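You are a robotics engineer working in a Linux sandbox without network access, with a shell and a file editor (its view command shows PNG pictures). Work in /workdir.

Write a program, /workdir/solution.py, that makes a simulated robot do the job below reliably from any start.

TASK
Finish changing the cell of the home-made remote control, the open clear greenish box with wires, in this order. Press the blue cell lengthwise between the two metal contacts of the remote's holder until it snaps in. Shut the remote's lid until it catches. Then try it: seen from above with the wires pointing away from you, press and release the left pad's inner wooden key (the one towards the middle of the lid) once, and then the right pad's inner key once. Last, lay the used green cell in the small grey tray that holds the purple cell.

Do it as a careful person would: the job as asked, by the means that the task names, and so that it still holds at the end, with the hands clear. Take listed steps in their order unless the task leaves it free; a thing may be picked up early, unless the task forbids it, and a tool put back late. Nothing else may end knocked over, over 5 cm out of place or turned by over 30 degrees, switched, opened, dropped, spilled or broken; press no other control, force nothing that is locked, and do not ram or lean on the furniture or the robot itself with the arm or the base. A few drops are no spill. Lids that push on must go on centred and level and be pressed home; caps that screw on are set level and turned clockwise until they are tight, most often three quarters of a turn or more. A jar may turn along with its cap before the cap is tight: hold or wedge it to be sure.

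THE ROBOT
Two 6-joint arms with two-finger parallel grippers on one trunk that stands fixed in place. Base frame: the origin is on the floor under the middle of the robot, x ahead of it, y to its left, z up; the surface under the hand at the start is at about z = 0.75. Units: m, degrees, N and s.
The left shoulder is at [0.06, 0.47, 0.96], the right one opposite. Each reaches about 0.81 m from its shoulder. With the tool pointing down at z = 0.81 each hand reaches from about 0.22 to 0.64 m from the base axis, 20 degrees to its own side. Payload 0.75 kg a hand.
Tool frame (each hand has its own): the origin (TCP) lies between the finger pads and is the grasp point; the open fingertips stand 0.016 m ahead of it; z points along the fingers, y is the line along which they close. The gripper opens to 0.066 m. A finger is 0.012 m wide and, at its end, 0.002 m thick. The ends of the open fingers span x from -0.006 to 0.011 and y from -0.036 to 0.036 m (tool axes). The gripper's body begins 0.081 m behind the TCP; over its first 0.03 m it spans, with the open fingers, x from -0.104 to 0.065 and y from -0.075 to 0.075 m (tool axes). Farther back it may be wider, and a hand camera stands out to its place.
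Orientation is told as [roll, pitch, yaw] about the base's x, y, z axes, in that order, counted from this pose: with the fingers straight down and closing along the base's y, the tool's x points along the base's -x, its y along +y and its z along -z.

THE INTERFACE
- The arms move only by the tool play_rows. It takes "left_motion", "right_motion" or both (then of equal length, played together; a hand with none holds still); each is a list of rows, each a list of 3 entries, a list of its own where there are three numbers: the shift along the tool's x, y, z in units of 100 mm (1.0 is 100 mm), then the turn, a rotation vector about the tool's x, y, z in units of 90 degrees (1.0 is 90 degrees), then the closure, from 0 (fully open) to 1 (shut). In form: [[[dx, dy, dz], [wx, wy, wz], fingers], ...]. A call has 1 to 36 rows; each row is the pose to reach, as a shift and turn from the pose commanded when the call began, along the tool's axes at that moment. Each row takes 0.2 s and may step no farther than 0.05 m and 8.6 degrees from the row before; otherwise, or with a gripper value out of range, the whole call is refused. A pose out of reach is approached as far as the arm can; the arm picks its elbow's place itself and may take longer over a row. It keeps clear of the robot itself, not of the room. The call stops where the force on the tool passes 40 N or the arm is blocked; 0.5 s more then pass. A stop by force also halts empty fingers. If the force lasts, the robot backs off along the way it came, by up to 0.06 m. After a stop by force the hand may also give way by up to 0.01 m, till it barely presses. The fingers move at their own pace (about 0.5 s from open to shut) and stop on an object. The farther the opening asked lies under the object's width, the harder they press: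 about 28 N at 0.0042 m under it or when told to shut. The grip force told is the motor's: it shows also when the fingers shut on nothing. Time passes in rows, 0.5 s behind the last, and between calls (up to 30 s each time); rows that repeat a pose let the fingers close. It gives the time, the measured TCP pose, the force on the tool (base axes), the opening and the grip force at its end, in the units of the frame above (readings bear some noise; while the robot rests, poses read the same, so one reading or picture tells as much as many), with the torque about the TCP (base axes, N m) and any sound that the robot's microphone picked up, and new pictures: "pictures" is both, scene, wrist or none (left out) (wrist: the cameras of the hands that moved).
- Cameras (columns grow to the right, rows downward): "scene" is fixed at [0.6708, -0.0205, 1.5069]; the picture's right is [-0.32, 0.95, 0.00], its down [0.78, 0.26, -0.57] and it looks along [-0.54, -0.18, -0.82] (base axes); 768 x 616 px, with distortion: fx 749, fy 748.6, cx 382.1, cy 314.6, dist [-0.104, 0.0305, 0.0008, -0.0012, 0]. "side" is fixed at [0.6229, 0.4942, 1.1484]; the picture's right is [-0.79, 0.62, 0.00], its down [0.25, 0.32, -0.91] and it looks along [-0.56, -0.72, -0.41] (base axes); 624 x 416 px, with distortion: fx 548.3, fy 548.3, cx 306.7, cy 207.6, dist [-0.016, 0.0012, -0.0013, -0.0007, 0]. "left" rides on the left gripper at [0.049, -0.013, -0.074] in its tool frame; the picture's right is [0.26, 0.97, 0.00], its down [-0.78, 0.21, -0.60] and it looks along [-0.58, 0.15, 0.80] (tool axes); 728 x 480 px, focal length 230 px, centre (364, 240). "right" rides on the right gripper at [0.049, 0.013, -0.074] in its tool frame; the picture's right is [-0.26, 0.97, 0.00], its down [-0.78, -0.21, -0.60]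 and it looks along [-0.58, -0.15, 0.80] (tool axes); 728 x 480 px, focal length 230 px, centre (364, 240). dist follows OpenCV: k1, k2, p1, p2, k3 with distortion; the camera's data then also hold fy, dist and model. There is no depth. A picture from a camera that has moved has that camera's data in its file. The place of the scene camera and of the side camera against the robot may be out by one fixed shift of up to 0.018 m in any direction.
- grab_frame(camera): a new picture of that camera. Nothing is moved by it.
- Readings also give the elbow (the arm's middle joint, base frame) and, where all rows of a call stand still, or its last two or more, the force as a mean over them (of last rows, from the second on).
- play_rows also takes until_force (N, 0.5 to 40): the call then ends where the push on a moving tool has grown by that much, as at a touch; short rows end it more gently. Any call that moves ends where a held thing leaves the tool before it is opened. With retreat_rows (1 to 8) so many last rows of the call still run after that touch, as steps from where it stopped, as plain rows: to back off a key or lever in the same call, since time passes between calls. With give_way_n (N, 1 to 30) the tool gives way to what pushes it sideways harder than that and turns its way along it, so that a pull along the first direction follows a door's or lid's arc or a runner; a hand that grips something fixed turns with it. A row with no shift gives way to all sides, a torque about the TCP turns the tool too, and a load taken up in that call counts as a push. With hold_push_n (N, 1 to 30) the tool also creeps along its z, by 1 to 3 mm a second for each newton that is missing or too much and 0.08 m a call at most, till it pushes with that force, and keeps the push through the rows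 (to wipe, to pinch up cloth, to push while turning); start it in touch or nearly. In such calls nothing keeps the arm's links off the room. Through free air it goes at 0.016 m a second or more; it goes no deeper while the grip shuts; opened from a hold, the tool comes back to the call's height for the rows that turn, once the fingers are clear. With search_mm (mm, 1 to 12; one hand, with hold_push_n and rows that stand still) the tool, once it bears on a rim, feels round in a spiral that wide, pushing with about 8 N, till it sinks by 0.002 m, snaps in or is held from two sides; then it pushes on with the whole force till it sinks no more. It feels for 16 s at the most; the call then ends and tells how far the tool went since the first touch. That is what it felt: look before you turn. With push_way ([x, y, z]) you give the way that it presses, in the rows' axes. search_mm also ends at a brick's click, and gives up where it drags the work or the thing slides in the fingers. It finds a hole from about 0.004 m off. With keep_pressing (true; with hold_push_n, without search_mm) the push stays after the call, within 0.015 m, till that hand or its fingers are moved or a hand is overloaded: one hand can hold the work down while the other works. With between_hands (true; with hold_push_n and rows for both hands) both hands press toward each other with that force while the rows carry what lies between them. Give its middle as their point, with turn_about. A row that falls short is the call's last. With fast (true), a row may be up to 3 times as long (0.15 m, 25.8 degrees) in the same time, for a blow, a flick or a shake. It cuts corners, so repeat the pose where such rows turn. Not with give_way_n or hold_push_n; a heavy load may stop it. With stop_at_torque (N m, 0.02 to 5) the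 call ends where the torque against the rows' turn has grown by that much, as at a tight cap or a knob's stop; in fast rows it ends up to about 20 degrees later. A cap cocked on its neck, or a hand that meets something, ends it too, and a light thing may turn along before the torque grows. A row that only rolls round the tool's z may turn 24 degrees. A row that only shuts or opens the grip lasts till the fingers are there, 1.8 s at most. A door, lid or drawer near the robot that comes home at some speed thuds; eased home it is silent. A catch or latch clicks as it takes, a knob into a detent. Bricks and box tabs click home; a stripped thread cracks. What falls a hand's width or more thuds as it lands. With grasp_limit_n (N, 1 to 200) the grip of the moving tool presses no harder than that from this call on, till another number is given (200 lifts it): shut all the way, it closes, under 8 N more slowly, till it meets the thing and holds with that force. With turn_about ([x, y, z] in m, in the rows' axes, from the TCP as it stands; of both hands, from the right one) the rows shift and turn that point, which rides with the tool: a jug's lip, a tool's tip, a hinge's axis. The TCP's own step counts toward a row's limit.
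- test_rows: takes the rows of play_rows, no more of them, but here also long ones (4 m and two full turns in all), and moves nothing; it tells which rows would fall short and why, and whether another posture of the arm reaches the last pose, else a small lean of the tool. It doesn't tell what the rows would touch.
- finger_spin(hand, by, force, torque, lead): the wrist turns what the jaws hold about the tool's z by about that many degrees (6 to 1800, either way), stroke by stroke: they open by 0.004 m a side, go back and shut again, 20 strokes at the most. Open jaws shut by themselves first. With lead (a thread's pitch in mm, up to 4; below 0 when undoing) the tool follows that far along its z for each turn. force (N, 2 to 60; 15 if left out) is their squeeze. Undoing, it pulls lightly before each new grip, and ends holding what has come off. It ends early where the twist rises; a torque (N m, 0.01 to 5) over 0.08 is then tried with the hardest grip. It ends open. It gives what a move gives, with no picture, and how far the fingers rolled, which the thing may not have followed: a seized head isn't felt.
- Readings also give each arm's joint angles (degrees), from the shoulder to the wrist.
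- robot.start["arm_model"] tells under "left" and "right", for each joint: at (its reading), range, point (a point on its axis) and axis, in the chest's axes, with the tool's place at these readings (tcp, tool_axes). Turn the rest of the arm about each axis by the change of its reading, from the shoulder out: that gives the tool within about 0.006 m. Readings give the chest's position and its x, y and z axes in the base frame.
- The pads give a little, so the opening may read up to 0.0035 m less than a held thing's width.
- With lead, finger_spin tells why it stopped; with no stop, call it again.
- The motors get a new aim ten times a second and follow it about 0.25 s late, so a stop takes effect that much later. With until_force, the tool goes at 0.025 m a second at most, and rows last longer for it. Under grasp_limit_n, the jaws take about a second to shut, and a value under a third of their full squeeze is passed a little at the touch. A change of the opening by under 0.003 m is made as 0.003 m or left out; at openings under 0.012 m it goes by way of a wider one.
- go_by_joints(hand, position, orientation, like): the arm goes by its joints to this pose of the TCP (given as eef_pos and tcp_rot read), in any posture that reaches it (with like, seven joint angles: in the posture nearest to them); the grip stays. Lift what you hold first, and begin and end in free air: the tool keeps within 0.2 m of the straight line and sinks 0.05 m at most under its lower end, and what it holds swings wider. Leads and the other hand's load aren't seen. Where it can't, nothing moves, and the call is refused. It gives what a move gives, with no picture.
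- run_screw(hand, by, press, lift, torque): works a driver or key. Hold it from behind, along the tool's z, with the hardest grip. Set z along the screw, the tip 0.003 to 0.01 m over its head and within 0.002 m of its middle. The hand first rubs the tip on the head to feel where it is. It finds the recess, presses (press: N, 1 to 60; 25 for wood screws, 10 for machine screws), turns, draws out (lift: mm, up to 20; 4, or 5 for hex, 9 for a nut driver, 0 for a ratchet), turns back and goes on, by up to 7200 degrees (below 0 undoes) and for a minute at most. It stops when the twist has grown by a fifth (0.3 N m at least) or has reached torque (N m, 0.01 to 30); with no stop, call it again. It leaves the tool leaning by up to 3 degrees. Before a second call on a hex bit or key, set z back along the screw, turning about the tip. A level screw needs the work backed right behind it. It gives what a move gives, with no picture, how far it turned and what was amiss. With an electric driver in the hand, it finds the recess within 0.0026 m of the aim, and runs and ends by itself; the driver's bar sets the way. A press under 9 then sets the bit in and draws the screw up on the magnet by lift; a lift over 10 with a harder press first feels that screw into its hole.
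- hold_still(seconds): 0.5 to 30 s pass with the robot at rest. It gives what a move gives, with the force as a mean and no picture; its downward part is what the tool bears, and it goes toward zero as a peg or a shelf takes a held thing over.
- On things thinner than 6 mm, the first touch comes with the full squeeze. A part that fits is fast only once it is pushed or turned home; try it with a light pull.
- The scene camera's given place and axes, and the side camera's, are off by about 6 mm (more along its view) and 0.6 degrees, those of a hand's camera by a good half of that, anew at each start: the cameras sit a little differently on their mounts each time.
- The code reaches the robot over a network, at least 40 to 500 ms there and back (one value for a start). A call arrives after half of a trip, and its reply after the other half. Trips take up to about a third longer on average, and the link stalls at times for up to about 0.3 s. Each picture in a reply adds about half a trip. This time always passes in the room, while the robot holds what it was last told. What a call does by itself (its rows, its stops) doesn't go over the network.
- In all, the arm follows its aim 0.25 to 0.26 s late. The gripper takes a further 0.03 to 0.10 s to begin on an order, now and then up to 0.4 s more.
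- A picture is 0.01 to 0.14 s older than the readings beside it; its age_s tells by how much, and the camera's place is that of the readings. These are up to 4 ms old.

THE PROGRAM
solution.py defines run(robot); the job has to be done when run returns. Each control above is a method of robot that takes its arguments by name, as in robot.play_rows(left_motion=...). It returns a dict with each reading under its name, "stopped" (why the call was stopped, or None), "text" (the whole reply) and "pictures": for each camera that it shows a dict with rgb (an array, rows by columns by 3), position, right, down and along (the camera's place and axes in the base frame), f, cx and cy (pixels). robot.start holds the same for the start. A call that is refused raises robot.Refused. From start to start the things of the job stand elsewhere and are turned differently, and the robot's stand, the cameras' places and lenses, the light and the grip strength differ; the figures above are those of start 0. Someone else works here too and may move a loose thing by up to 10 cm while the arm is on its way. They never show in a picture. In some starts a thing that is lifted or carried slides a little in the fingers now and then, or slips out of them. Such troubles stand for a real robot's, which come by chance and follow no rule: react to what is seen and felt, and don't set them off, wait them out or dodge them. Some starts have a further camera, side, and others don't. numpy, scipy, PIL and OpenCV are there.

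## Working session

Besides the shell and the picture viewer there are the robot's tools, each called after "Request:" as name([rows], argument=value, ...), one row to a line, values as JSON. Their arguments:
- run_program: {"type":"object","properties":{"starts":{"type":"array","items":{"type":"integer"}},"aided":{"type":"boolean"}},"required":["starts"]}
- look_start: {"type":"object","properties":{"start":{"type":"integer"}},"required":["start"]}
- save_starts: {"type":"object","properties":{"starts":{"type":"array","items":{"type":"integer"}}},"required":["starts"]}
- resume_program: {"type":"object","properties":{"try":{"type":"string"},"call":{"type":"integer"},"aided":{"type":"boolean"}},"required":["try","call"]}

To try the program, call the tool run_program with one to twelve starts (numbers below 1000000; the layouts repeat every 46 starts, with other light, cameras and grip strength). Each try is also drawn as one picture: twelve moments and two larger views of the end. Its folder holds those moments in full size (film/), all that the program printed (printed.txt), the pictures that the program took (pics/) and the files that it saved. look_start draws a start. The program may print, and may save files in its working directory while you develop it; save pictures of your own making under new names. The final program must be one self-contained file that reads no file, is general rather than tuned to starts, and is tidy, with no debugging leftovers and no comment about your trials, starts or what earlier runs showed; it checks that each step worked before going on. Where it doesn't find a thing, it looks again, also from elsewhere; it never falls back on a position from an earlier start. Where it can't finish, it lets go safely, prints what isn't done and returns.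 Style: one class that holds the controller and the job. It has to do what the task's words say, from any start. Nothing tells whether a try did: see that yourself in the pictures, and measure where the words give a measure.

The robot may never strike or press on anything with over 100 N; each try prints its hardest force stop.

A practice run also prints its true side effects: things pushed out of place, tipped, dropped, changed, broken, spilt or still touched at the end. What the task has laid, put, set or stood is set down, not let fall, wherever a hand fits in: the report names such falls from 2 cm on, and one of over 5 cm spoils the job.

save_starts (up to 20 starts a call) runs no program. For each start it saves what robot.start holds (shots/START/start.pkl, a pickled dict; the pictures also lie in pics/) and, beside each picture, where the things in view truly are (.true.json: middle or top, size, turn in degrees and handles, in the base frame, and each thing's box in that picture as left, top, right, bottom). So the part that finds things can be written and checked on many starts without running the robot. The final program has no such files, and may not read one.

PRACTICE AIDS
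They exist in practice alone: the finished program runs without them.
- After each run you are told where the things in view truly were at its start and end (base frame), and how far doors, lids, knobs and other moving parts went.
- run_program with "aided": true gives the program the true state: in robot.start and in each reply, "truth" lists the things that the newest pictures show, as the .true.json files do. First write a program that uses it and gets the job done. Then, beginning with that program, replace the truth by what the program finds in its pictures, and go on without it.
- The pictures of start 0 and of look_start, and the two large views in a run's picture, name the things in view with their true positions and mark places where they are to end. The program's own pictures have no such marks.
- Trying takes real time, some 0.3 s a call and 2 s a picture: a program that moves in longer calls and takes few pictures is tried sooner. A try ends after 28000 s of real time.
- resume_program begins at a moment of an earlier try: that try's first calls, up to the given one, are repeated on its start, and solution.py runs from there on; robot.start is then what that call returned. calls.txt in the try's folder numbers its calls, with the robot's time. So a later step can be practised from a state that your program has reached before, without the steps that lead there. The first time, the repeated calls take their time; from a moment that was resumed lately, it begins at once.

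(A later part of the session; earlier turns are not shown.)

```bash
cd /workdir; cat src/35_align.py src/38_models.py; cut -c1-200 src/37_models.py | head -60
```

```text
# ---------------------------------------------------------------- drawn models and their match with a picture

TABLE_COLOUR = (58, 58, 56)


def parts_of(boxes, wires):
    """The corners (m), widths (m) and colours of boxes and wires given in mm, from the bottom up."""
    parts = []
    for x0, x1, y0, y1, z0, z1, top, side in boxes:
        ring = [(x0, y0), (x1, y0), (x1, y1), (x0, y1)]
        parts.append((z1, [(x, y, z1) for x, y in ring], 0, top))
        for a, b in zip(ring, ring[1:] + ring[:1]) if side else ():
            parts.append((z0 + 0.01 * z1, [(*a, z0), (*b, z0), (*b, z1), (*a, z1)], 0, side))
    for width, colour, points in wires:
        points = np.array(points, float).reshape(-1, 3)
        for _ in range(2):
            a, b = points[:-1], points[1:]
            inner = np.stack([0.75 * a + 0.25 * b, 0.25 * a + 0.75 * b], 1).reshape(-1, 3)[1:-1]
            points = np.vstack([points[:1], inner, points[-1:]])
            parts.append(((a[2] + b[2] + width) / 2, [a, b, b, a], width, colour))
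            if width > 1.9:
                parts.append(((a[2] + b[2] - width) / 2, [a, b, b, a], width + 1, np.multiply(colour, 0.45)))
    _, corners, widths, colours = zip(*sorted(parts, key=lambda part: part[0]))
    return mm(*corners), mm(*widths), np.array(colours, float)


def rim_of(x0, x1, y0, y1, z, corner=4):
    """The points of a wire round a rectangle."""
    ring = np.array([(x1, y0), (x1, y1), (x0, y1), (x0, y0)], float)
    points = [point + corner * unit(other - point) for k, point in enumerate(ring) for other in (ring[k - 1], point, ring[k - 3])]
    return [(x, y, z) for x, y in [((x0 + x1) / 2, y0), *points, ((x0 + x1) / 2, y0)]]


def box_corners(x0, x1, y0, y1, z0, z1):
    return mm(*[(x, y, z) for x in (x0, x1) for y in (y0, y1) for z in (z0, z1)])


def model_of(hull, *layers):
    """A model to paint layer over layer, and to compare inside the outline of hull."""
    corners, widths, colours = (np.concatenate(column) for column in zip(*layers))
    return SimpleNamespace(hull=hull, corners=corners, widths=widths, paints=np.c_[colours, corners[..., 2].mean(1)].tolist())


def draw(view, model, place, window, fine=3):
    """Colours, heights and mask of the model at place (camera frame) in a window of the picture."""
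    def spots(points):
        return np.clip(((project(view, points) - window.origin) * window.scale + 0.5) * fine - 0.5, -2e4, 2e4)

    corners = carry(place, model.corners)
    along = corners[:, 1] - corners[:, 0]
    across = unit(np.cross(along, corners[:, 0])) * model.widths[:, None] / 2
    along = unit(along) * model.widths[:, None] / 8
    corners += across[:, None] * [[1], [1], [-1], [-1]] + along[:, None] * [[-1], [1], [1], [-1]]
    canvas = np.empty((window.size[1] * fine, window.size[0] * fine, 4), np.float32)
    canvas[:] = (*TABLE_COLOUR, 0)
    for quad, paint in zip(np.rint(spots(corners) * 16).astype(np.int32), model.paints):
        cv2.fillConvexPoly(canvas, quad, paint, 8, 4)
    canvas = cv2.resize(canvas, window.size, interpolation=cv2.INTER_AREA)
    mask = np.zeros(canvas.shape[:2], np.float32)
    cv2.fillConvexPoly(mask, cv2.convexHull(np.rint(spots(carry(place, model.hull)) / fine).astype(np.int32)), 1)
    return canvas[..., :3], canvas[..., 3], mask


def features(rgb):
    """Brightness and two colour contrasts, all but free of the light's strength."""
    total = rgb.sum(-1) + 60
    red, green, blue = np.moveaxis(rgb, -1, 0)
    return np.stack([0.5 * np.log(total), 4 * (red - green) / total, 2 * (red + green - 2 * blue) / total], -1).astype(np.float32)


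def detail(image, mask, sigma=0.9):
    """The band of detail of an image inside a mask."""
    fine, coarse = (blur(image * mask[..., None], s) / (blur(mask, s)[..., None] + 1e-3) for s in (sigma, 4 * sigma))
    return fine - coarse


def window_of(view, model, place, grain):
    """The part of the picture round the model, resampled to about grain metres a pixel."""
    hull = carry(place, model.hull)
    if hull[:, 2].min() < 0.02:
        return None
    scale = min(1.0, hull[:, 2].mean() / view.focal[0] / grain)
    pixels = project(view, hull)
    origin = np.maximum(pixels.min(0) - 6 / scale, 0).round()
    size = tuple(int(n) for n in (np.minimum(pixels.max(0) + 6 / scale, view.rgb.shape[1::-1]) - origin) * scale)
    if min(size) < 12:
        return None
    warp = np.array([[1 / scale, 0, origin[0]], [0, 1 / scale, origin[1]]])
    rgb, free = (cv2.warpAffine(image, warp, size, flags=cv2.INTER_LINEAR | cv2.WARP_INVERSE_MAP)
                 for image in (view.rgb if scale > 0.9 else blur(view.rgb, 0.45 / scale), view.free))
    return SimpleNamespace(origin=origin, size=size, scale=scale, rgb=rgb, free=(free > 0.99).astype(np.float32))


def align(view, model, guess, spread, grains=(0.002, 0.001, 0.0005), start=None, steps=6):
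    """Moves the model from guess till its drawing matches the picture; gives its pose and the correlation.

    spread tells how far the guess may be off, along and about the model's axes.
    """
    expected = inv(view.pose) @ guess
    place = expected if start is None else inv(view.pose) @ start
    stiffness = 1 / np.asarray(spread) ** 2
    score = 0.0
    for grain in grains:
        window = window_of(view, model, place, grain)
        if window is None:
            return guess, 0.0
        real = features(window.rgb)
        rays = rays_of(view, np.stack(np.meshgrid(*map(np.arange, window.size)), -1) / window.scale + window.origin)
        for _ in range(steps):
            rgb, height, mask = draw(view, model, place, window)
            mask *= window.free
            use = mask > 0
            if use.sum() < 100:
                return guess, 0.0
            made, seen = detail(features(blur(rgb, 0.6)), mask), detail(real, mask)[use]
            made *= np.sqrt((seen ** 2).sum(0) / ((made[use] ** 2).sum(0) + 1e-9)).clip(0.4, 1.5)
            gx, gy = (np.gradient(made, axis=axis)[use] for axis in (1, 0))
            made, ray = made[use], rays[use]
            depth = (cv2.dilate(height, np.ones((3, 3)))[use] + place[:3, 2] @ place[:3, 3]) / (ray @ place[:3, 2])
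            slope = np.stack([gx, gy, -gx * ray[:, :1] - gy * ray[:, 1:2]], -1) @ place[:3, :3]
            slope *= (view.focal[0] * window.scale / depth)[:, None, None]
            jacobian = np.concatenate([slope, np.cross(carry(inv(place), ray * depth[:, None])[:, None], slope)], -1)
            miss = ((made - seen) ** 2).sum(1)
            weight = cv2.erode(mask, np.ones((3, 3)))[use] / (1 + miss / (4 * np.median(miss) + 1e-9)) / (12 * miss.mean() + 1e-9)
            weighted = (jacobian * weight[:, None, None]).reshape(-1, 6).T
            offset = inv(place) @ expected
            step = np.linalg.solve(weighted @ jacobian.reshape(-1, 6) + np.diag(stiffness),
                                   weighted @ (made - seen).ravel() + stiffness * np.r_[offset[:3, 3], rotvec(offset)])
            place = place @ rigid(1.3 * step[:3], 1.3 * step[3:])
            score = float((made * seen).sum() / (norm(made) * norm(seen) + 1e-9))
            if max(norm(step[:3]), 0.04 * norm(step[3:])) < grain / 25:
                break
    return view.pose @ place, score


def flattened(view, level, grain):
    """A level grid over the work area, with the picture's colour at each point and whether it is in sight."""
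    grid = np.stack(np.meshgrid(*(np.arange(*span, grain) for span in WORK_AREA), level, indexing='ij'), -1)[:, :, 0]
    points = carry(inv(view.pose), grid)
    pixels = project(view, points)
    free = (sample(view.free, pixels) > 0.99) & (points[..., 2] > 0.4 * norm(points, axis=-1))
    rgb = cv2.remap(blur(view.rgb, 1.0), pixels.astype(np.float32), None, cv2.INTER_LINEAR, borderMode=cv2.BORDER_REPLICATE)
    return grid, rgb, free.astype(np.float32)


def bare_table(view, level):
    """Points of the work area, whether each is in sight, and whether it shows anything but the bare table."""
    grid, rgb, free = flattened(view, level, 0.003)
    ground = cv2.medianBlur(rgb.astype(np.uint8), 41).astype(np.float32)
    contrast = features(rgb) - features(ground)
    taken = (contrast[..., 0] > 0.12) | (norm(contrast[..., 1:], axis=-1) > 0.15) | (ground.mean(2) > 1.8 * np.median(ground))
    return grid.reshape(-1, 3), free.ravel() > 0, taken.ravel()


def candidates(view, model, count=4, grain=0.003):
    """Likely poses of a model that lies on the table: its top view is turned and laid over the flattened picture."""
    grid, rgb, free = flattened(view, TABLE + 0.008, grain)
    flat = detail(features(rgb), free) * free[..., None]
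    half = int(norm(model.hull[:, :2], axis=1).max() / grain)
    above = SimpleNamespace(focal=np.full(2, 1 / grain), centre=np.full(2, half), dist=None)
    window = SimpleNamespace(origin=0, scale=1, size=(2 * half + 1,) * 2)
    best, yaws = np.zeros(free.shape, np.float32), np.zeros(free.shape)
    for yaw in np.radians(np.arange(0, 360, 8)):
        rgb, _, mask = draw(above, model, inv(frame((0, 0, 1.008), (0, 0, -1), (0, 1, 0))) @ rigid(turn=(0, 0, yaw)), window)
        top = detail(features(rgb), mask) * mask[..., None]
        match = sum(cv2.filter2D(flat[..., k], -1, top[..., k], borderType=cv2.BORDER_CONSTANT) for k in range(3)) / norm(top)
        energy = cv2.filter2D((flat ** 2).sum(-1), -1, mask, borderType=cv2.BORDER_CONSTANT)
        match /= np.sqrt(np.maximum(energy, 0) + 0.1 * norm(top) ** 2)
        yaws[match > best] = yaw
        best = np.maximum(best, match)
    peaks = np.argwhere((best == cv2.dilate(best, np.ones((7, 7)))) & (best > 0.1))
    peaks = sorted(peaks, key=lambda peak: -best[tuple(peak)])[:count]
    return [rigid((*grid[i, j, :2], TABLE), (0, 0, yaws[i, j])) for i, j in peaks]


def search(view, model, guesses=()):
    """The model's best pose anywhere in the picture, and its correlation."""
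    spread = [0.02] * 3 + [0.1] * 3
    rough = [align(view, model, guess, spread, (0.004, 0.002)) for guess in [*guesses, *candidates(view, model)]]
    found = [align(view, model, pose, spread, (0.002, 0.001)) for pose, _ in sorted(rough, key=lambda one: -one[1])[:2]]
    return max(found, key=lambda one: one[1], default=(None, 0.0))


KEY, LID_EDGE, LID_HAZE, BLUE = (210, 176, 124), (160, 162, 140), (94, 94, 72), (35, 96, 190)
KEYS = ((-24, -13.4, -4.2, 14), (17.4, 27, -2.1, 15), (-40.7, -23.3, 13.8, 24.7), (26.8, 43.7, 15.4, 25.2),
        (-40.8, -23.9, -12.8, -2.7), (26.1, 42.1, -12.2, -2.8), (-52.1, -41.5, -1, 14.4), (43.1, 52.6, -2.6, 14.4))
LID_PARTS = parts_of([(*key, 24, 24.6, KEY, None) for key in KEYS], [
    (0.7, LID_EDGE, rim_of(-49.2, 47.3, -37.1, 32.9, 19.3)), (0.6, LID_EDGE, rim_of(-45.9, 47.3, -33.7, 29.8, 19.9)),
    *[(0.7, LID_EDGE, [(x, -35, 20), (x, 31.5, 20)]) for x in (-16.2, -13.4, 16.3)]])
CELL_PARTS = parts_of([], [(11.6, BLUE, [(-23.9, -22.3, 10.4), (22.7, -22.3, 10.4)])])

TRAY_RIM, TRAY_WALL, TRAY_FLOOR = (153, 163, 166), (76, 81, 85), (116, 125, 126)
PURPLE, PRINT, PURPLE_AT = (140, 92, 195), (199, 181, 220), mm(0, 24.5, 11.2)
TRAY = model_of(
    box_corners(-46, 46, -41, 41, 0, 14),
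    parts_of([(-41.7, 41.7, -37.8, 37.8, 0, 2.6, TRAY_WALL, None), (-38, 38, -26.8, 26.8, 0, 2.9, TRAY_FLOOR, None)],
             [*[(2.7, TRAY_RIM, [(-37.2, y, 7.7), (37.2, y, 7.7)]) for y in (-11.3, 11.3)],
              (12.8, PURPLE, [(-22.8, 24.5, 11.2), (21.7, 24.5, 11.2)])]),
    parts_of([], [(2.5, TRAY_RIM, rim_of(-40.5, 40.5, -35.6, 35.6, 13, 9.3)),
                  *[(1.9, PRINT, [(-14.6, y, 15.5), (15.4, y, 15.5)]) for y in (22.7, 28)]]))

HINGE, SEAT, CATCH = mm(0, -37.7, 14), mm(0.2, -22.2, 9), mm(2, 26, 20)
INNER_KEYS = {'left': mm(-17.7, 5, 24.5), 'right': mm(21.2, 6.5, 24.5)}
LID_OPEN, LID_DEPTH, LID_THICKNESS = np.radians(121), 0.0707, 0.006
BERTHS = {
    'remote': SimpleNamespace(places=[rigid(SEAT + mm(-0.7, 0, 6))], ledge=0.0108, gap=0.019, lead=mm(0, 20, 0),
                              lifts=mm(28, 18, 9, 4, 0), tolerance=mm(1.3, 1.6, 2)),
    'tray': SimpleNamespace(places=[rigid(mm(0, -0.5, 10), (0, 0, yaw)) for yaw in (0, np.pi)], ledge=0.008, gap=0.018, lead=0,
                            lifts=mm(30, 14, 0), tolerance=mm(5, 2.5, 3))}


def lid_pose(angle):
    """Takes points of the shut lid to where they are when it is open by angle."""
    return turned(np.eye(4), (angle, 0, 0), HINGE)


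def lid_point(angle, radius, out):
    """A point between the two pads, so far from the hinge and so far out from the lid's underside."""
    return carry(lid_pose(angle), HINGE + (CATCH[0], radius, out))


def remote_model(lid, loaded):
    """The remote with its lid open by the angle lid, with or without the cell in its holder."""
    hull, box = box_corners(-51, 49.5, -40, 35, 0, 14), BOX_PARTS
    if lid < 1:
        hull = np.vstack([hull, carry(lid_pose(lid), box_corners(-53, 53, -6, 28, 26, 27))])
        box = (*box[:2], 0.6 * box[2] + 0.4 * np.array(LID_HAZE))
    return model_of(hull, box, *[CELL_PARTS] * loaded, (carry(lid_pose(lid), LID_PARTS[0]), *LID_PARTS[1:]))


# ---------------------------------------------------------------- the remote and the tray (mm)
# The remote's x axis points to the right and its y axis towards the wires; z counts from its underside.
# A box is (x0, x1, y0, y1, z0, z1, top colour, side colour), a wire is (width, colour, points).

FLOOR, WALL, RIM, SWITCH = (143, 154, 158), (82, 87, 70), (157, 163, 138), (49, 50, 55)
SWITCH_SIDE, PLUNGER, WOOD, WOOD_SIDE = (36, 30, 24), (214, 67, 48), (191, 175, 127), (63, 55, 33)
FOIL, FOIL_SIDE, RED, TEAL = (187, 187, 196), (67, 62, 51), (176, 84, 74), (41, 84, 111)
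VIOLET, DARK, KNUCKLE, RIM_SHADE = (86, 59, 97), (56, 60, 64), (179, 183, 163), (116, 122, 94)

BOX_PARTS = parts_of([
    (-50.1, 48.4, -37.5, 33.3, 0, 0.6, WALL, None), (-47.6, 46.2, -35.4, 31, 0, 1, FLOOR, None),
    (-49.2, -47.8, -36.7, 32.7, 2, 14, RIM_SHADE, WALL), (46, 47.6, -36.6, 32.6, 2, 14, RIM_SHADE, WALL),
    (-49.1, 47.5, -36.7, -35.5, 2, 14, RIM_SHADE, WALL), (-49, 47.5, 31.4, 33.4, 2, 14, RIM_SHADE, WALL),
    (-41.1, -28.7, -10.6, -4.8, 2, 11.6, SWITCH, SWITCH_SIDE), (-21.4, -15.7, -3.9, 8.5, 2, 10.9, SWITCH, SWITCH_SIDE),
    (-47.3, -41.5, 3, 15.5, 2, 12, SWITCH, SWITCH_SIDE), (-35.9, -23.2, 15.6, 21.9, 2, 11.8, SWITCH, SWITCH_SIDE),
    (25.4, 38.1, -10, -4.6, 2, 11.5, SWITCH, SWITCH_SIDE), (19.3, 25.4, 2.7, 15.3, 2, 11.8, SWITCH, SWITCH_SIDE),
    (40.2, 46, -2.7, 9.8, 2, 11.3, SWITCH, SWITCH_SIDE), (31.3, 44.3, 17.1, 23.1, 2, 10.3, SWITCH, SWITCH_SIDE),
    (-30.6, 31.4, -14.5, -12.3, 2, 10, WOOD, WOOD_SIDE), (-30.5, 31.3, -32, -29.7, 2, 10.3, WOOD, WOOD_SIDE),
    (-32.4, -32, -28.7, -13.3, 2, 10.4, WOOD, WOOD_SIDE), (-31.4, -25.5, -29.9, -15.1, 2, 12, FOIL, FOIL_SIDE),
    (25.8, 32.1, -28.9, -13.8, 2, 11.8, FOIL, FOIL_SIDE), (-29.1, -14.8, -38.7, -37.1, 0, 13.5, KNUCKLE, None),
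    (-9.9, -5.8, -39.7, -37.2, 0, 13.2, KNUCKLE, None), (1.1, 5.3, -39.7, -37.1, 0, 13.2, KNUCKLE, None),
    (13.1, 27.2, -38.7, -37.1, 0, 13.5, KNUCKLE, None), (-40.6, -30.3, 4.3, 13.5, 0, 4, DARK, None),
    (30.6, 39.6, 2.1, 14.9, 0, 5.4, DARK, None), (-2.3, 7.2, 33.4, 36.3, 0, 11.3, KNUCKLE, None),
    (33, 35.7, -8.9, -5.6, 0, 13.5, PLUNGER, None), (41.9, 45.2, 4.7, 7.2, 0, 12.6, PLUNGER, None),
    (20.7, 24.2, 5.1, 7.9, 0, 12.8, PLUNGER, None), (34.1, 36.8, 18.8, 22.1, 0, 12.7, PLUNGER, None),
    (-33.9, -31, -9.4, -5.9, 0, 13.2, PLUNGER, None), (-20.3, -16.9, 3.5, 6.4, 0, 12.9, PLUNGER, None),
    (-46.7, -43.5, 5.2, 8.1, 0, 12.9, PLUNGER, None), (-33.3, -30.7, 17.8, 21, 0, 12.7, PLUNGER, None),
], [
    (1.9, TEAL, [(-32.3, -25.5, 6.2), (-38.3, -29.1, 9.5), (-44.8, -26.8, 11.8), (-44.4, -19.9, 14.8), (-34.3, -14.1, 16.1),
     (-20.4, -10, 16), (-16, 0, 15.6), (-11.3, 5, 15.9), (6.6, 9, 14.7), (19.8, 10.3, 13.5)]),
    (1.8, RED, [(-28.9, 3.6, 5.8), (-21.3, -6.2, 11.3), (-5.9, -10.3, 13.8), (7.5, -6.8, 12.8), (19.5, -4.8, 13.2), (26.5, -7.6,
     11.8)]),
    (2.3, DARK, [(-0.7, 33, 8.1), (-1.5, 20.6, 6.9), (-8.7, 13.5, 4.4), (-30.6, 13.1, 4.8)]),
    (0.8, RED, [(-0.6, 33.2, 9.6), (-2.3, 21.4, 7.9), (-9.1, 13.4, 7.8), (-23.5, 13, 9.2)]),
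    (1.1, VIOLET, [(-2.2, 33.9, 9), (-3.2, 21.7, 8.5), (-8.7, 13.8, 11.4), (-23.6, 13.3, 10.5)]),
    (2.7, DARK, [(3.4, 33, 8.3), (2.5, 17.6, 7.6), (9.4, 12, 8.1), (22.4, 11.5, 11.2), (34.5, 8.6, 11.6)]),
    (1.3, RED, [(3.1, 32.7, 9.6), (1.8, 17.7, 9.3), (9, 11.8, 9.3), (21.9, 11.2, 13.9), (34.3, 8.3, 14.3)]),
    (1.3, VIOLET, [(1.1, 33.4, 11), (0.3, 17.5, 9.4), (8.6, 10.6, 10.1)]),
    (1.3, VIOLET, [(20.6, 9.4, 15.2), (35.2, 7.5, 13.8)]),
    (2, RED, [(-35, 19.9, 14.1), (-34.3, 9.9, 14.3), (-34.6, 1.2, 14.6), (-37.8, -4.3, 14.6)]),
    (1.4, RED, [(-32.2, 16.9, 12.4), (-31.7, 7.7, 14.5), (-36.8, 7.8, 13.2)]),
    (2, RED, [(31.8, -6.5, 13.5), (36.9, 0.2, 15.5), (35.5, 8.2, 16.3), (33, 15.9, 13.2)]),
    (1.5, RED, [(32.8, 15.8, 13.8), (27.9, 18.6, 13.4), (16.9, 17.4, 11.3), (11.4, 18.2, 6.6)]),
    (1.6, RED, [(12.3, 12.3, 12.4), (19.1, 14.8, 14.3), (20.9, 24.5, 14.4), (27.3, 30.4, 11.2)]),
    (0.9, VIOLET, [(10.5, 19.5, 4.8), (15.8, 21.5, 7), (31.5, 19.8, 10.7)]),
    (1.9, VIOLET, [(-40.2, 21.1, 5.3), (-46, 23.2, 9.1), (-45.5, 29, 13.3), (-37.8, 30.3, 12.4), (-34.8, 24.7, 8.4)]),
    (0.2, DARK, [(10.5, 7.3, 4.3), (21.1, -1.1, 3.4), (33.4, 1.9, 3.4)]),
    (1.7, RED, [(36.5, 14.1, 10.5), (40.3, 7.3, 13.8), (37.5, 4.1, 12.8)]),
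    (0.4, RIM, rim_of(-49.4, 47.9, -36.9, 32.6, 13.9)),
    (1.2, RIM, rim_of(-48.2, 46.7, -35.7, 31.4, 13.8)),
])
```

```bash
cd /workdir; cat src/40_arm.py src/50_plan.py; cat dbg.py show.py build.sh
```

```text
# ---------------------------------------------------------------- arms

HANDS = ('left', 'right')
DOWN = np.diag([-1.0, 1.0, -1.0])
WRIST_TO_TOOL = np.array([[0, 0, 1.0], [0, 1, 0], [-1, 0, 0]])
MOST_STRETCH, PRESS_STRETCH, MOST_ROLL = 0.982, 0.972, 2.95
STIFFNESS = np.array([250.0, 246.0, 700.0, 115.0, 115.0, 115.0])


def tool_pose(position, angles):
    pose = rigid(position)
    pose[:3, :3] = Rotation.from_euler('xyz', angles, degrees=True).as_matrix() @ DOWN
    return pose


def wrist_of(arm, pose):
    return pose[:3, 3] - arm.hand * pose[:3, 2] - arm.shoulder


def stretch(arm, pose):
    return norm(wrist_of(arm, pose)) / (arm.upper + arm.fore)


def joints_of(arm, pose):
    """Waist, shoulder, elbow and the three wrist angles for a tool pose."""
    x, y, z = wrist_of(arm, pose)
    bend = np.arccos(np.clip((x * x + y * y + z * z - arm.upper ** 2 - arm.fore ** 2) / (2 * arm.upper * arm.fore), -1, 1))
    waist = np.arctan2(y, x)
    pitch = np.arctan2(-z, np.hypot(x, y)) - np.arctan2(arm.fore * np.sin(bend), arm.upper + arm.fore * np.cos(bend))
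    w = (rigid(turn=(0, 0, waist)) @ rigid(turn=(0, pitch + bend, 0)))[:3, :3].T @ pose[:3, :3] @ WRIST_TO_TOOL.T
    return np.array([waist, pitch, bend, np.arctan2(w[1, 0], -w[2, 0]), np.arccos(w[0, 0]), np.arctan2(w[0, 1], w[0, 2])])


def pose_of(arm, q):
    pose = rigid(arm.shoulder, (0, 0, q[0])) @ rigid(turn=(0, q[1], 0)) @ rigid((arm.upper, 0, 0), (0, q[2], 0))
    pose = pose @ rigid((arm.fore, 0, 0), (q[3], 0, 0)) @ rigid(turn=(0, q[4], 0)) @ rigid((arm.hand, 0, 0), (q[5], 0, 0))
    pose[:3, :3] = pose[:3, :3] @ WRIST_TO_TOOL
    return pose


def give_of(arm, q, force):
    """How far the joints must be commanded past q for the fingertips to push with this force."""
    tip = carry(pose_of(arm, q), TIP)
    jacobian = np.array([carry(pose_of(arm, q + 1e-5 * step), TIP) - tip for step in np.eye(6)]) / 1e-5
    return jacobian @ force / STIFFNESS


def leaned(arm, pose, most=MOST_STRETCH, about=TIP):
    """The pose, leaned about a point of the tool towards the shoulder as far as the arm's length asks."""
    about = carry(pose, about)
    for _ in range(240):
        if stretch(arm, pose) <= most:
            break
        pose = turned(pose, 0.004 * unit(np.cross(pose[:3, 2], wrist_of(arm, pose))), about)
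    return pose


def reachable(arm, pose):
    """The pose, leaned and rolled back as far as the arm needs."""
    pose = leaned(arm, pose)
    roll = joints_of(arm, pose)[5]
    return pose @ rigid(turn=(0, 0, np.clip(roll, -MOST_ROLL, MOST_ROLL) - roll))


def tip_at(point, across, along=(0, 0, -1)):
    """The tool pose with its fingertips at point, pointing along, and with its camera on the side across."""
    return frame(point, along, across) @ rigid(-TIP)


def way_between(arm, start, goal, pace):
    """Poses along the straight way, with the wrist's roll kept inside its range."""
    roll = joints_of(arm, start)[5], joints_of(arm, goal)[5]
    count = int(max(norm(goal[:3, 3] - start[:3, 3]) / pace, abs(roll[1] - roll[0]) / 0.11,
                    norm(rotvec(inv(start) @ goal)) / 0.11)) + 1
    most = max(MOST_STRETCH, stretch(arm, start), stretch(arm, goal)) + 1e-6
    poses = []
    for share in np.arange(1, count + 1) / count:
        between = start + share * (goal - start)
        pose = leaned(arm, frame(between[:3, 3], between[:3, 2], (-1, 0, 0)), most)
        poses.append(pose @ rigid(turn=(0, 0, roll[0] + share * (roll[1] - roll[0]) - joints_of(arm, pose)[5])))
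    return poses


def way_through(arm, start, goals, pace):
    poses = [start]
    for goal in goals:
        poses += way_between(arm, poses[-1], goal, pace)
    return poses[1:]


def aims_for(arm, poses):
    """Joint commands that take the tool through the poses, each joint led by the lag that it shows in its direction.

    Also gives how far each joint has gone since it last turned back.
    """
    q = joints_of(arm, arm.at)
    lag = q - joints_of(arm, arm.aim)
    travel, aims = np.zeros(6), []
    for pose in poses:
        step = joints_of(arm, pose) - q
        wanted = np.where(np.abs(step) > 6e-4, np.where(step > 0, *arm.lag), lag)
        if abs(wanted[1] - lag[1]) > 0.015:
            aims.append(q - wanted)
        travel = np.where(travel * step > 0, travel + step, step)
        q, lag = q + step, wanted
        aims.append(q - lag)
    return aims, travel


# ---------------------------------------------------------------- room for the hand, and ways to hold a cell

def lattice(xs, ys, zs):
    return np.stack(np.meshgrid(xs, ys, zs), -1).reshape(-1, 3) / 1000


OPEN_GAP, PICK_GAP, PRESS_GAP = 0.066, 0.023, 0.006
HOVER, CARRY_HEIGHT, GRIP_DEPTH = 0.105, 0.038, 0.0048
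GRIPPER = [ConvexHull(corners).equations for corners in (
    *(mm(*hull) for hull in FINGER_HULLS), box_corners(-104, 65, -15, 64, -140, -81), box_corners(25, 75, -15, 27, -95, -55))]
CARRIED = ConvexHull(box_corners(-30, 40, -15, 1, 4, 20)).equations
PLATFORM = lattice([200], np.arange(-400, 401, 12), [800, 830])
BOX_POINTS = np.vstack([lattice(np.linspace(-49, 48, 14), [-3, 9, 21, 33], [15]), lattice([-49, 48], [-37, -29, -21, -12], [14])])
LID_POINTS = np.vstack([lattice(np.linspace(-49, 48, 14), np.linspace(-30, 33, 9), [14, 20]),
                        *(lattice(key[:2], key[2:], [26]) for key in KEYS)])
GRIPS = [rigid((offset, 0, 0), (0, pitch, 0)) @ tip_at((0, 0, -GRIP_DEPTH), (side, 0, 0))
         for side in (1, -1) for offset in mm(0, -10, 10) for pitch in np.radians(range(-24, 25, 4))]
ROLLS = np.radians(range(-30, 31, 5))


def clearance(pose, gap, obstacles, hulls=GRIPPER):
    """About the least distance between the hand and the points."""
    points = (obstacles - pose[:3, 3]) @ pose[:3, :3]
    points[:, 1] = np.abs(points[:, 1]) - gap / 2
    return min((points @ hull[:, :3].T + hull[:, 3]).max(1).min() for hull in hulls)


def strain(arm, pose):
    """Nothing for a pose well within the arm's range, and about one where it nears the end of its length or roll."""
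    return (max(0, stretch(arm, pose) - 0.96) / 0.014) ** 2 + (max(0, abs(joints_of(arm, pose)[5]) - 2.6) / 0.15) ** 2


def holding(place, grip, roll):
    """The tool's pose for a grip on a cell at place, with the hand rolled about the cell."""
    return place @ rigid(turn=(roll, 0, 0)) @ grip


def easiest_roll(arm, place, grip, gap, obstacles):
    """How awkward a grip on a cell at place is at its best, and the roll for that."""
    best = (np.inf, 0.0)
    for roll in sorted(ROLLS, key=abs):
        pose = holding(place, grip, roll)
        cost = (roll / 0.3) ** 2 + (grip[0, 2] / 0.4) ** 2 + (carry(grip, TIP)[0] / 0.02) ** 2
        cost += strain(arm, pose) if cost < best[0] else 0
        cost += (max(0, 0.009 - clearance(pose, gap, obstacles)) / 0.005) ** 2 if cost < best[0] else 0
        best = min(best, (cost, roll))
    return best


def fingertips(pose, gap):
    return carry(pose, np.vstack([finger_points(FINGER_HULLS[0][:4], gap, side) for side in (1, -1)]))


def route(arm, goal, gap, obstacles, hulls):
    """Goals that lead to goal clear of the obstacles: straight, round them or over them."""
    straight = way_between(arm, arm.at, goal, 0.005)
    aside = unit(np.cross(goal[:3, 3] - arm.at[:3, 3], (0, 0, 1)))
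    shifts = [size * aside for size in (0, 0.04, -0.04, 0.08, -0.08, 0.12, -0.12)] + [mm(0, 0, 35), mm(0, 0, 70)]
    ways = []
    for shift in shifts:
        goals = [leaned(arm, rigid(shift) @ straight[int(share * len(straight))]) for share in (0.15, 0.85)] + [goal]
        poses = way_through(arm, arm.at, goals, 0.012)
        tight = sum(max(0, 0.022 - clearance(pose, gap, obstacles, hulls)) ** 2 for pose in poses) / 0.01 ** 2
        lean = max(norm(pose[:2, 2]) for pose in poses)
        ways.append((tight + 10 * norm(shift) + 40 * shift[2] + (lean / 0.3) ** 4, goals if shift.any() else [goal]))
    return min(ways, key=lambda way: way[0])[1]




import pickle,sys,time,traceback,os
np.set_printoptions(precision=1,suppress=True,linewidth=200)
class Dbg(CellChange):
    def __init__(self,robot):
        self.pics=[]; self.calls=[]; self.truth={}; self.f=open('log.txt','w'); self.stack=[]; self.t=0; self.t0=time.time(); self.moving='blue'
        super().__init__(robot); self.note(robot.start)
    @property
    def tag(self): return self.stack[-1] if self.stack else ''
    def say(self,*a): print(*a,file=self.f,flush=True)
    def note(self,reply):
        for t in reply.get('truth') or []:
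            n=t['name']
            if n=='lithium cell':
                c=np.array(t['centre']); known={k:norm(c-self.truth[k]['centre']) for k in ('blue','green','purple') if k in self.truth}
                n=next((k for k,d in known.items() if d<0.003),None)
                if n is None and 'purple' not in self.truth and t['tilt']>5 and c[1]>0.03 and abs(t['yaw']+89)<3 and c[2]<0.765: n='purple'
                if n is None: n='blue' if ('blue' not in self.truth and t['yaw']==-90) else 'green' if 'green' not in self.truth else self.moving
            if 'centre' in t: self.truth[n]=t
    def read(self,reply):
        super().read(reply); self.t=reply['t']
        self.calls.append(dict(tag=self.tag,t=reply['t'],arms={a.name:(a.at,getattr(a,'aim',None),a.opening) for a in self.arms},r={k:v for k,v in reply.items() if k not in('pictures','truth','arm_model')}))
        extra=[k for k in reply if not k.startswith(('left_','right_','chest','arm_model')) and k not in('t','stopped','text','pictures','truth') and 'joints allow' not in k]
        if reply.get('stopped') or extra: self.say('  !!',reply['t'],reply.get('stopped'),{k:reply[k] for k in extra})
        return reply
    def grab(self,camera):
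        reply=self.robot.grab_frame(camera=camera); self.note(reply); v=view_of(reply['pictures'][camera])
        if reply.get('heard'): self.say('  !! heard at grab',reply['heard'])
        v.cam=camera; v.tag=self.tag; v.truth=dict(self.truth); v.n=len(self.pics); v.found={}; v.lid=self.lid; v.loaded=self.loaded; v.known=dict(self.places); v.t=self.t
        for a in self.arms:
            if a.name==camera: v.mount=a.mount; v.opening=a.opening; v.held=a.held and dict(vars(a.held))
        self.pics.append(v); return v
    def move(self,arm,*goals,**k):
        super().move(arm,*goals,**k); g=goals[-1]; e=(arm.at[:3,3]-g[:3,3])*1e3
        if norm(e)>3 or VERBOSE: self.say('     move',arm.name,self.t,len(goals),'err',e,'str %.3f'%stretch(arm,g),'lean %.0f'%np.degrees(np.arccos(-g[2,2])))
    def true_of(self,name):
        t=self.truth.get({'remote':'remote control','tray':'cell tray'}.get(name,name))
        if t is None: return None
        return rigid(t['centre'] if name in HUES else [*t['centre'][:2],t['foot_top_z'][0]],[0,0,np.radians(t['yaw'])])
    def find(self,view,name):
        known=self.places.get(name); t0=time.time(); del SCORES[:]; ok=super().find(view,name); o=f'   {view.n} {view.cam} {name} {SCORES[:1]+SCORES[1:][-1:]} {time.time()-t0:.1f}s'
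        if not ok: self.say(o,'NOT FOUND'); return ok
        P=view.found[name]=self.places[name]; T=self.true_of(name)
        if known is not None: o+=f' d{(P[:3,3]-known[:3,3])*1e3}'
        else: o+=f' at{P[:3,3]*1e3}'
        if T is not None and (known is None or norm(P[:3,3]-T[:3,3])>.025): o+=f' vs true{(P[:3,3]-T[:3,3])*1e3}'
        if hasattr(view,'tool'):
            o+=f' tip{carry(inv(P)@view.tool,TIP)*1e3}'
            h=next(a.held for a in self.arms if a.name==view.cam)
            if h and name not in HUES:
                C=inv(P)@view.tool@h.cell; o+=f' cell{C[:3,3]*1e3} {C[1:3,0]*57.3}'
                if T is not None and h.colour in self.truth: o+=f" true{carry(inv(T),self.truth[h.colour]['centre'])*1e3}"
        if name=='remote' and T is not None and 'remote control lid' in self.truth: o+=f" lid {self.truth['remote control lid']['now']:.0f} rc {np.round(T[:2,3]*1e3).astype(int)} {self.truth['remote control']['yaw']:.0f}"
        self.say(o); return ok
    def check_grip(self,arm,view):
        self.moving=arm.held.colour; del SCORES[:]; super().check_grip(arm,view); c=view.inhand=arm.held.cell
        if VERBOSE or len(SCORES)>1 or self.tag=='pick': self.say('     held',view.n,SCORES,arm.opening,(c[:3,3]-TIP)*1e3,'%.1f'%(c[2,0]*57.3),'taken',(arm.held.taken[:3,3]-TIP)*1e3,'%.1f'%(arm.held.taken[2,0]*57.3))
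    def cell_in(self,arm,colour,name):
        C=super().cell_in(arm,colour,name); T=self.true_of(name)
        self.say('   cell_in',C[:3,3]*1e3,C[:3,0]*57.3,*(('true',carry(inv(T),self.truth[colour]['centre'])*1e3,self.truth[colour]['tilt']) if T is not None and colour in self.truth else ())); return C
    def measure_cell(self,arm):
        C=super().measure_cell(arm); self.say('   measured',SCORES[-1],C[:3,3]*1e3,C[:3,0]*57.3); return C
    def push(self,arm,contact,force):
        h=super().push(arm,contact,force); self.say('   push',force,repr(h),'lean %.0f'%np.degrees(np.arccos(-contact[2,2]))); return h
    def pick(self,colour,costs):
        i,k=np.unravel_index(costs.argmin(),costs.shape); g=GRIPS[k]; self.moving=colour
        c,r=easiest_roll(self.arms[i],self.places[colour],g,PICK_GAP,self.obstacles())
        self.say('   plan',HANDS[i],'total %.1f here %.1f'%(costs.min(),c),'side',np.sign(g[0,0]),'off %.0f pitch %.0f roll %.0f'%(carry(g,TIP)[0]*1e3,g[0,2]*57.3,r*57.3))
        return super().pick(colour,costs)
    def attempt(self,step):
        def logged():
            try: return step()
            except Exception as e:
                self.say('SETBACK',self.t,repr(e))
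                if not isinstance(e,RuntimeError): self.say(traceback.format_exc())
                raise
        return super().attempt(logged)
    def save(self):
        for v in self.pics: v.rgb=cv2.imencode('.png',v.rgb.astype(np.uint8))[1]; v.free=cv2.imencode('.png',v.free.astype(np.uint8))[1]
        pickle.dump(dict(pics=self.pics,calls=self.calls,arms=self.arms),open('log.pkl','wb'))
VERBOSE=False
SCORES=[]
def _spy(f):
    def g(*a,**k):
        r=f(*a,**k); SCORES.append(round(float(r[1]),2)); return r
    return g
align,search,fit_cell=_spy(align),_spy(search),_spy(fit_cell)
def _wrap(name):
    inner=getattr(Dbg,name)
    def method(self,*a,**k):
        self.stack.append(name); self.say(' '*(len(self.stack)-1)+name,*[x if isinstance(x,(str,int,float)) else x.name for x in a if isinstance(x,(str,int,float,SimpleNamespace))],'t=%.0f/%.0f'%(self.t,time.time()-self.t0))
        try: return inner(self,*a,**k)
        finally: self.stack.pop()
    setattr(Dbg,name,method)
for _n in 'calibrate survey inspect find_plus_end pick put set_down press_cell raise_lid swing_lid press try_key recover'.split(): _wrap(_n)
_sleeve=sleeve_on_end
def sleeve_on_end(view,cell,end):
    r=view.sleeve=_sleeve(view,cell,end); view.end=end; J.say('     end',end,'axis',cell[:2,0]*end,'%.3f'%r); return r
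def run(robot):
    global J
    J=Dbg(robot)
    try: main(J) if 'main' in globals() else J.run()
    finally: J.say('END',J.t,round(time.time()-J.t0),len(J.pics)); J.save()
from lib import *
import pickle,sys,glob
from sheet import sheet
np.set_printoptions(precision=1,suppress=True,linewidth=200)
def load(run):
    L=pickle.load(open((glob.glob(f'runs/{run}/log.pkl') or glob.glob(f'runs/{run}*/log.pkl'))[0],'rb'))
    for v in L['pics']:
        if v.rgb.ndim<3: v.rgb=cv2.imdecode(v.rgb,-1); v.free=cv2.imdecode(v.free,-1)
        v.rgb=v.rgb.astype(np.float32); v.free=v.free.astype(np.float32)
    return L
def pic(v,crop=None,k=2,cell=True,pts=None):
    x0,y0,x1,y1=crop or (0,0,*v.rgb.shape[1::-1]); x0=max(x0,0); y0=max(y0,0)
    im=cv2.resize(np.ascontiguousarray(v.rgb[y0:y1,x0:x1,::-1]).astype(np.uint8),None,fx=k,fy=k,interpolation=cv2.INTER_CUBIC)
    P=[]
    if cell:
        for C in [c for n,c in getattr(v,'found',{}).items() if n in HUES]+([v.tool@v.inhand] if hasattr(v,'inhand') else []): P+=list(cell_outline(v,inv(v.pose)@C)[0])
        for n,T in getattr(v,'found',{}).items():
            if n not in HUES: P+=list(project(v,carry(inv(v.pose)@T,mm(*rim_of(-49.4,47.9,-36.9,32.6,14)) if n=='remote' else mm(*rim_of(-42,42,-37,37,14)))))
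    if pts is not None: P+=list(project(v,carry(inv(v.pose),pts)))
    for p in P:
        ok=sample(v.free,p[None])[0]>.99
        cv2.circle(im,tuple(((p-[x0,y0]+.5)*k-.5).round().astype(int).tolist()),1,(0,255,255) if ok else (0,0,255),-1)
    cv2.putText(im,f'{v.n} {v.tag}',(3,14),0,.5,(255,255,255),1)
    return im
if __name__=='__main__':
    P=load(sys.argv[1])['pics']; ns=[int(a) for a in sys.argv[2:]]
    sheet([pic(P[n],(130,40,600,400) if P[n].cam in HANDS else None,1.1 if P[n].cam in HANDS else .66) for n in ns],'v/a.png',min(3,len(ns)))
#!/bin/bash
cd /workdir; cat src/*.py > lib.py; if [ -n "$1" ]; then cat lib.py "$@" > solution.py; else cp lib.py solution.py; fi; python -m py_compile solution.py
```

```bash
cd /workdir; cut -c1-190 runs/009_start1/log.txt | head -130
```

```text
calibrate left t=1/0
     move left 3.9 1 err [-1.4  0.8 11.6] str 0.576 lean 55
     move left 11.3 1 err [-0.1 -2.9  3.7] str 0.566 lean 0
calibrate right t=12/7
     move right 15.2 1 err [ 0.2 -3.4 11.9] str 0.577 lean 55
     move right 22.5 1 err [0.5 3.9 4.1] str 0.566 lean 0
inspect remote t=22/12
 survey remote t=22/12
   4 scene remote [0.91, 0.85] 1.0s at[601.8 101.7 752.6] vs true[-1.2  1.7  2.6] lid 120 rc [603 100] -55
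   5 left remote [0.84] 0.1s d[ 2.4  1.9 -2.4] tip[ -3.2   0.1 102.5] lid 120 rc [603 100] -55
inspect blue t=30/18
 survey blue t=30/18
     move left 36.4 1 err [-0.5 -0.3  6.8] str 0.566 lean 0
   6 scene blue [0.89, 0.41] 0.3s at[459.8 154.8 758.2] vs true[ 59.8 274.8   1.2]
   7 left blue [0.74, 0.71] 0.1s d[ 5.8 -1.6  5.1] vs true[ 65.7 273.2   6.3] tip[ 0.9  7.7 92.6]
find_plus_end left t=42/26
     move left 50.9 1 err [ 3.1  1.4 -0.9] str 0.784 lean 0
   8 left blue [0.63, 0.93] 0.1s d[-2.7  0.8 -3. ] vs true[ 63.  274.    3.3] tip[110.8  -0.5  81.3]
     end 1 axis [0. 1.] 0.073
   9 left blue [0.67, 0.59] 0.1s d[4.8 1.1 0. ] vs true[ 67.8 275.1   3.3] tip[-92.2   7.9  99.9]
     end -1 axis [-0. -1.] 0.055
pick blue t=60/34
   plan left total 3.5 here 0.7 side 1.0 off -9 pitch 16 roll -5
     move left 68.6 1 err [-1.9 -0.6 -3. ] str 0.930 lean 20
   10 left blue [0.8] 0.0s d[-1.9 -0.6  6.8] vs true[ 65.8 274.5  10.1] tip[-10.1  10.4  85.3]
   11 left blue [0.84] 0.0s d[-0.3 -1.  -0.3] vs true[ 65.5 273.5   9.8] tip[-7.4  4.8 43.3]
     move left 73.7 1 err [-1.2  2.7 -1.3] str 0.920 lean 20
   12 left blue [0.86] 0.0s d[-0.3 -0.7 -1.2] vs true[ 65.2 272.8   8.7] tip[-5.7  3.5 14.9]
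     move left 75.8 1 err [2.2 0.1 5.5] str 0.917 lean 19
   13 left blue [0.15, 0.45] 0.1s NOT FOUND
SETBACK 75.8 RuntimeError('the blue cell is not where it was')
recover t=76/44
inspect remote t=79/45
     move left 87.9 1 err [-0.6  2.  -5. ] str 0.981 lean 18
   14 left remote [0.84] 0.1s d[-0.1 -0.2 -0.5] tip[ -5.1   2.7 100. ] lid 120 rc [603 100] -55
inspect blue t=88/50
 survey blue t=88/50
     move left 94.4 1 err [ 0.5 -0.4  5.4] str 0.566 lean 0
   15 scene blue [0.74, 0.39] 0.3s at[ 399.5 -119.5  764.7] vs true[ -69.5 -268.5    3.7]
   16 right blue [0.85] 0.0s d[0.5 2.8 0.9] tip[-8.2  0.6 88.1]
find_plus_end right t=100/57
   17 right blue [0.43, 0.54] 0.1s NOT FOUND
SETBACK 102.5 RuntimeError('the blue cell is not where it was')
recover t=102/59
inspect remote t=102/59
     move right 108.6 1 err [ 1.5 -0.1  6.6] str 0.566 lean 0
     move left 114.7 1 err [ 0.1  2.2 -5.1] str 0.981 lean 18
   18 left remote [0.84] 0.1s d[-0.2  0.3  0.1] tip[-4.8  2.9 99.5] lid 120 rc [603 100] -55
inspect blue t=115/65
 survey blue t=115/65
     move left 121.2 1 err [-1.4 -0.3  2.8] str 0.566 lean 0
   19 scene blue [0.81, 0.4] 0.2s at[ 399.5 -119.5  764.7] vs true[ -69.5 -269.5    3.7]
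   20 right blue [0.8] 0.0s d[1.  2.8 1.3] tip[-7.5  0.9 91.5]
find_plus_end right t=127/72
     move right 129.2 1 err [-0.1 -2.5 -1.8] str 0.948 lean 0
   21 right blue [0.52, 0.54] 0.1s d[-1.9  5.   0.1] vs true[ -70.4 -261.7    5.1] tip[89.4  0.5 91.3]
     end 1 axis [0. 1.] 0.139
   22 right blue [0.46, 0.69] 0.1s d[  4.  -15.6  -0.4] tip[-87.6   4.5  86.6]
     end -1 axis [-0. -1.] 0.184
pick blue t=138/77
   plan left total 4.1 here 1.7 side 1.0 off -8 pitch 20 roll 15
     move right 142.8 1 err [-2.   1.8  2.2] str 0.566 lean 0
     move left 148.3 1 err [-1.8  1.  -4.2] str 0.946 lean 26
   23 left blue [0.98] 0.0s d[-3.3  9.6 -0.2] vs true[ -69.7 -267.7    4.5] tip[  0.9 -23.4  87.7]
   24 left blue [0.98] 0.0s d[-0.3 -0.4 -4.6] vs true[ -70.  -268.1   -0.1] tip[ -9.1 -13.5  46.6]
   25 left blue [0.91] 0.0s d[-0.2 -0.3 -1.5] vs true[ -70.2 -268.4   -1.6] tip[-9.9 -3.9 18.9]
   26 left blue [0.85] 0.0s d[ 0.  -0.7 -1.7] vs true[ -70.2 -269.1   -3.4] tip[-10.3  -0.2  -3. ]
   27 left blue [0.8] 0.0s d[0.  0.1 0.3] vs true[ -70.2 -269.    -3.1] tip[-7.5  1.3 -3.6]
     move left 161.6 1 err [ -1.7   3.4 -12.4] str 0.916 lean 27
     held 28 [0.94] 0.0125 [ 8.4 -0.4 -1.2] 19.1 taken [ 8.3  0.  -0.9] 20.1
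put left remote t=162/90
     move left 163.5 1 err [-1.4  2.9 -8.3] str 0.905 lean 26
   29 left remote [0.83] 0.1s d[-1.  -1.8 -0.5] tip[-10.2  -0.3  41. ] cell[-2.8  0.1 44.4] [ 0.1 -0.1] true[-2.2  0.3 43. ] lid 120 rc [603 100] -55
     move left 171.5 1 err [-1.3 -0.4 -5.8] str 0.956 lean 19
   30 left remote [0.8] 0.1s d[ 0.2 -0.8  0.6] tip[-10.1 -22.9  24.8] cell[ -2.6 -22.4  28.2] [ 0.1 -0.1] true[ -3.3 -22.1  27. ] lid 120 rc [603 100] -55
   31 left remote [0.79] 0.1s d[ 0.1  0.3 -0.1] tip[-10.3 -22.8  21. ] cell[ -2.6 -22.3  24.5] [-0.1 -0.1] true[ -3.3 -22.1  23. ] lid 120 rc [603 100] -55
   32 left remote [0.78] 0.1s d[-0.2  0.   0.4] tip[ -9.5 -22.1  17. ] cell[ -1.7 -21.6  20.5] [-0.1 -0.9] true[ -2.7 -21.3  19. ] lid 120 rc [603 100] -55
     move left 177.1 1 err [0.5 0.4 3.2] str 0.953 lean 19
   33 left remote [0.79] 0.1s d[-0.1 -0.4 -0.4] tip[ -9.6 -22.   16.8] cell[ -2.  -21.5  20.3] [-0.1  0.1] true[ -2.7 -21.3  19. ] lid 120 rc [603 100] -55
   34 left remote [0.79] 0.1s d[-0.  0. -0.] tip[ -8.7 -22.8  14.9] cell[ -1.1 -22.3  17.6] [ 0.2 -2.4] true[ -1.9 -21.9  16. ] lid 120 rc [603 100] -55
     move left 184.0 1 err [-1.4  1.3 -2.7] str 0.936 lean 20
   35 left remote [0.67] 0.2s d[-0.2  1.7  0.3] tip[-23.3 -20.9  46.8] lid 121 rc [603 102] -56
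   35 left blue [0.98] 0.0s d[ 0.3  0.9 -2.7] tip[-26.1   1.3  29.9]
   cell_in [ -0.3 -22.5  14.5] [57.   0.7 -5.7] true [  0.7 -22.2  15. ] 19
press_cell 12 t=184/109
   36 left remote [0.8] 0.1s d[0.2 0.5 0.7] tip[-13.7 -23.   47.6] lid 121 rc [603 102] -56
   37 left remote [0.79] 0.1s d[-0.1 -0.6  0. ] tip[-12.1 -21.9  36.5] lid 121 rc [603 102] -56
     move left 190.0 1 err [1.1 1.  2.7] str 0.957 lean 18
   38 left remote [0.79] 0.1s d[0.1 0.1 0.2] tip[-13.8 -20.5  30.6] lid 121 rc [603 102] -56
   push 12 '' lean 18
   39 left remote [0.76] 0.1s d[-3.5  3.3 -0.8] tip[ -9.7 -17.6  56.9] lid 121 rc [599 104] -56
   39 left blue [0.98] 0.0s d[-2.8  3.4  1.6] tip[-15.7   3.8  39.2]
   cell_in [  0.2 -21.9  15.9] [56.7  0.1 -8.3] true [ -0.1 -21.6  14. ] 18
     move left 199.0 1 err [ 0.3 -0.  -3.5] str 0.982 lean 20
   40 left remote [0.75] 0.1s d[-1.1 -0.1 -1.7] tip[-10.3  38.7  54.4] lid 121 rc [599 104] -56
   measured 0.97 [  0.5 -21.9  15.6] [ 55.2  -0.9 -15.3]
press_cell 18 t=199/121
   41 left remote [0.78] 0.1s d[ 1.1 -0.4  2.1] tip[-13.4 -21.6  46.7] lid 121 rc [599 104] -56
     move left 203.6 1 err [ 0.5  0.8 -3.1] str 0.970 lean 14
   42 left remote [0.79] 0.1s d[ 0.2 -0.1  0.3] tip[-14.  -21.2  33.7] lid 121 rc [599 104] -56
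     move left 205.3 1 err [-0.6  0.5 -2.9] str 0.969 lean 14
   43 left remote [0.78] 0.1s d[-0.2 -0.1 -0.2] tip[-14.7 -21.9  25.2] lid 121 rc [599 104] -56
   push 18 '' lean 14
     move left 211.1 1 err [ 2.  -0.5  3.7] str 0.973 lean 15
   44 left remote [0.76] 0.1s d[-0.8  2.3 -0.7] tip[-11.5 -16.   61.7] lid 122 rc [598 106] -57
   44 left blue [0.98] 0.0s d[-0.7  1.8  0.6] tip[-19.7   4.9  42.3]
   cell_in [  0.3 -21.7  16.6] [ 56.4  -0.3 -10.3] true [  1.1 -22.2  14. ] 18
   45 left remote [0.75] 0.1s d[-1.4 -0.2 -1.5] tip[-12.4  39.   60.4] lid 122 rc [598 106] -57
   measured 0.93 [  0.4 -22.1  14.1] [ 56.3  -0.  -10.6]
press_cell 24 t=214/133
     move left 216.4 1 err [ 1.7 -1.8  3.5] str 0.962 lean 15
   46 left remote [0.78] 0.1s d[0.9 0.  1.9] tip[-12.3 -23.   51.3] lid 122 rc [598 106] -57
   47 left remote [0.78] 0.1s d[-0.1 -0.4  0.1] tip[-12.5 -20.7  35.1] lid 122 rc [598 106] -57
   48 left remote [0.78] 0.1s d[ 0.3 -0.1  0.3] tip[-13.3 -20.9  29. ] lid 122 rc [598 106] -57
   push 24 '' lean 14
   49 left remote [0.77] 0.1s d[-0.2  0.9 -0.5] tip[-14.7 -19.3  64.3] lid 122 rc [598 106] -57
   49 left blue [0.98] 0.0s d[-0.7  0.4  0.6] vs true[110.7 -54.4   6. ] tip[-23.5   1.8  43.7]
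   cell_in [  0.1 -21.8  16.9] [ 56.3  -0.4 -10.7] true [-107.2  -84.2   11. ] 34
   50 left remote [0.73] 0.1s d[-1.4  0.2 -2. ] tip[-16.   37.9  67.1] lid 122 rc [598 106] -57
   measured 1.0 [  0.4 -22.   14.5] [ 55.7  -0.7 -13.5]
press_cell 28 t=229/143
   51 left remote [0.79] 0.1s d[ 1.  -0.5  2.2] tip[-17.9 -23.1  47.7] lid 122 rc [598 106] -57
   52 left remote [0.78] 0.2s d[ 0.  -0.3  0.4] tip[-14.3 -22.6  37.6] lid 122 rc [598 106] -57
   53 left remote [0.78] 0.1s d[ 0.1 -0.1 -0.1] tip[-15.1 -22.6  28.3] lid 122 rc [598 106] -57
   push 28 '' lean 14
   54 left remote [0.77] 0.1s d[-1.1  3.3 -0.4] tip[-13.7 -18.3  61.2] lid 122 rc [596 109] -57
   54 left blue [0.93] 0.0s d[-1.4  2.8 -0. ] vs true[109.4 -51.6   6. ] tip[-22.7   2.6  40.5]
   cell_in [  0.2 -21.7  16.9] [ 56.1  -0.7 -11.7] true [-103.6  -84.2   11. ] 34
   55 left remote [0.72] 0.1s d[-1.2 -0.  -1.8] tip[-15.7  38.6  61.6] lid 122 rc [596 109] -57
   measured 0.93 [  0.6 -22.   14.3] [ 55.6  -1.  -14. ]
```

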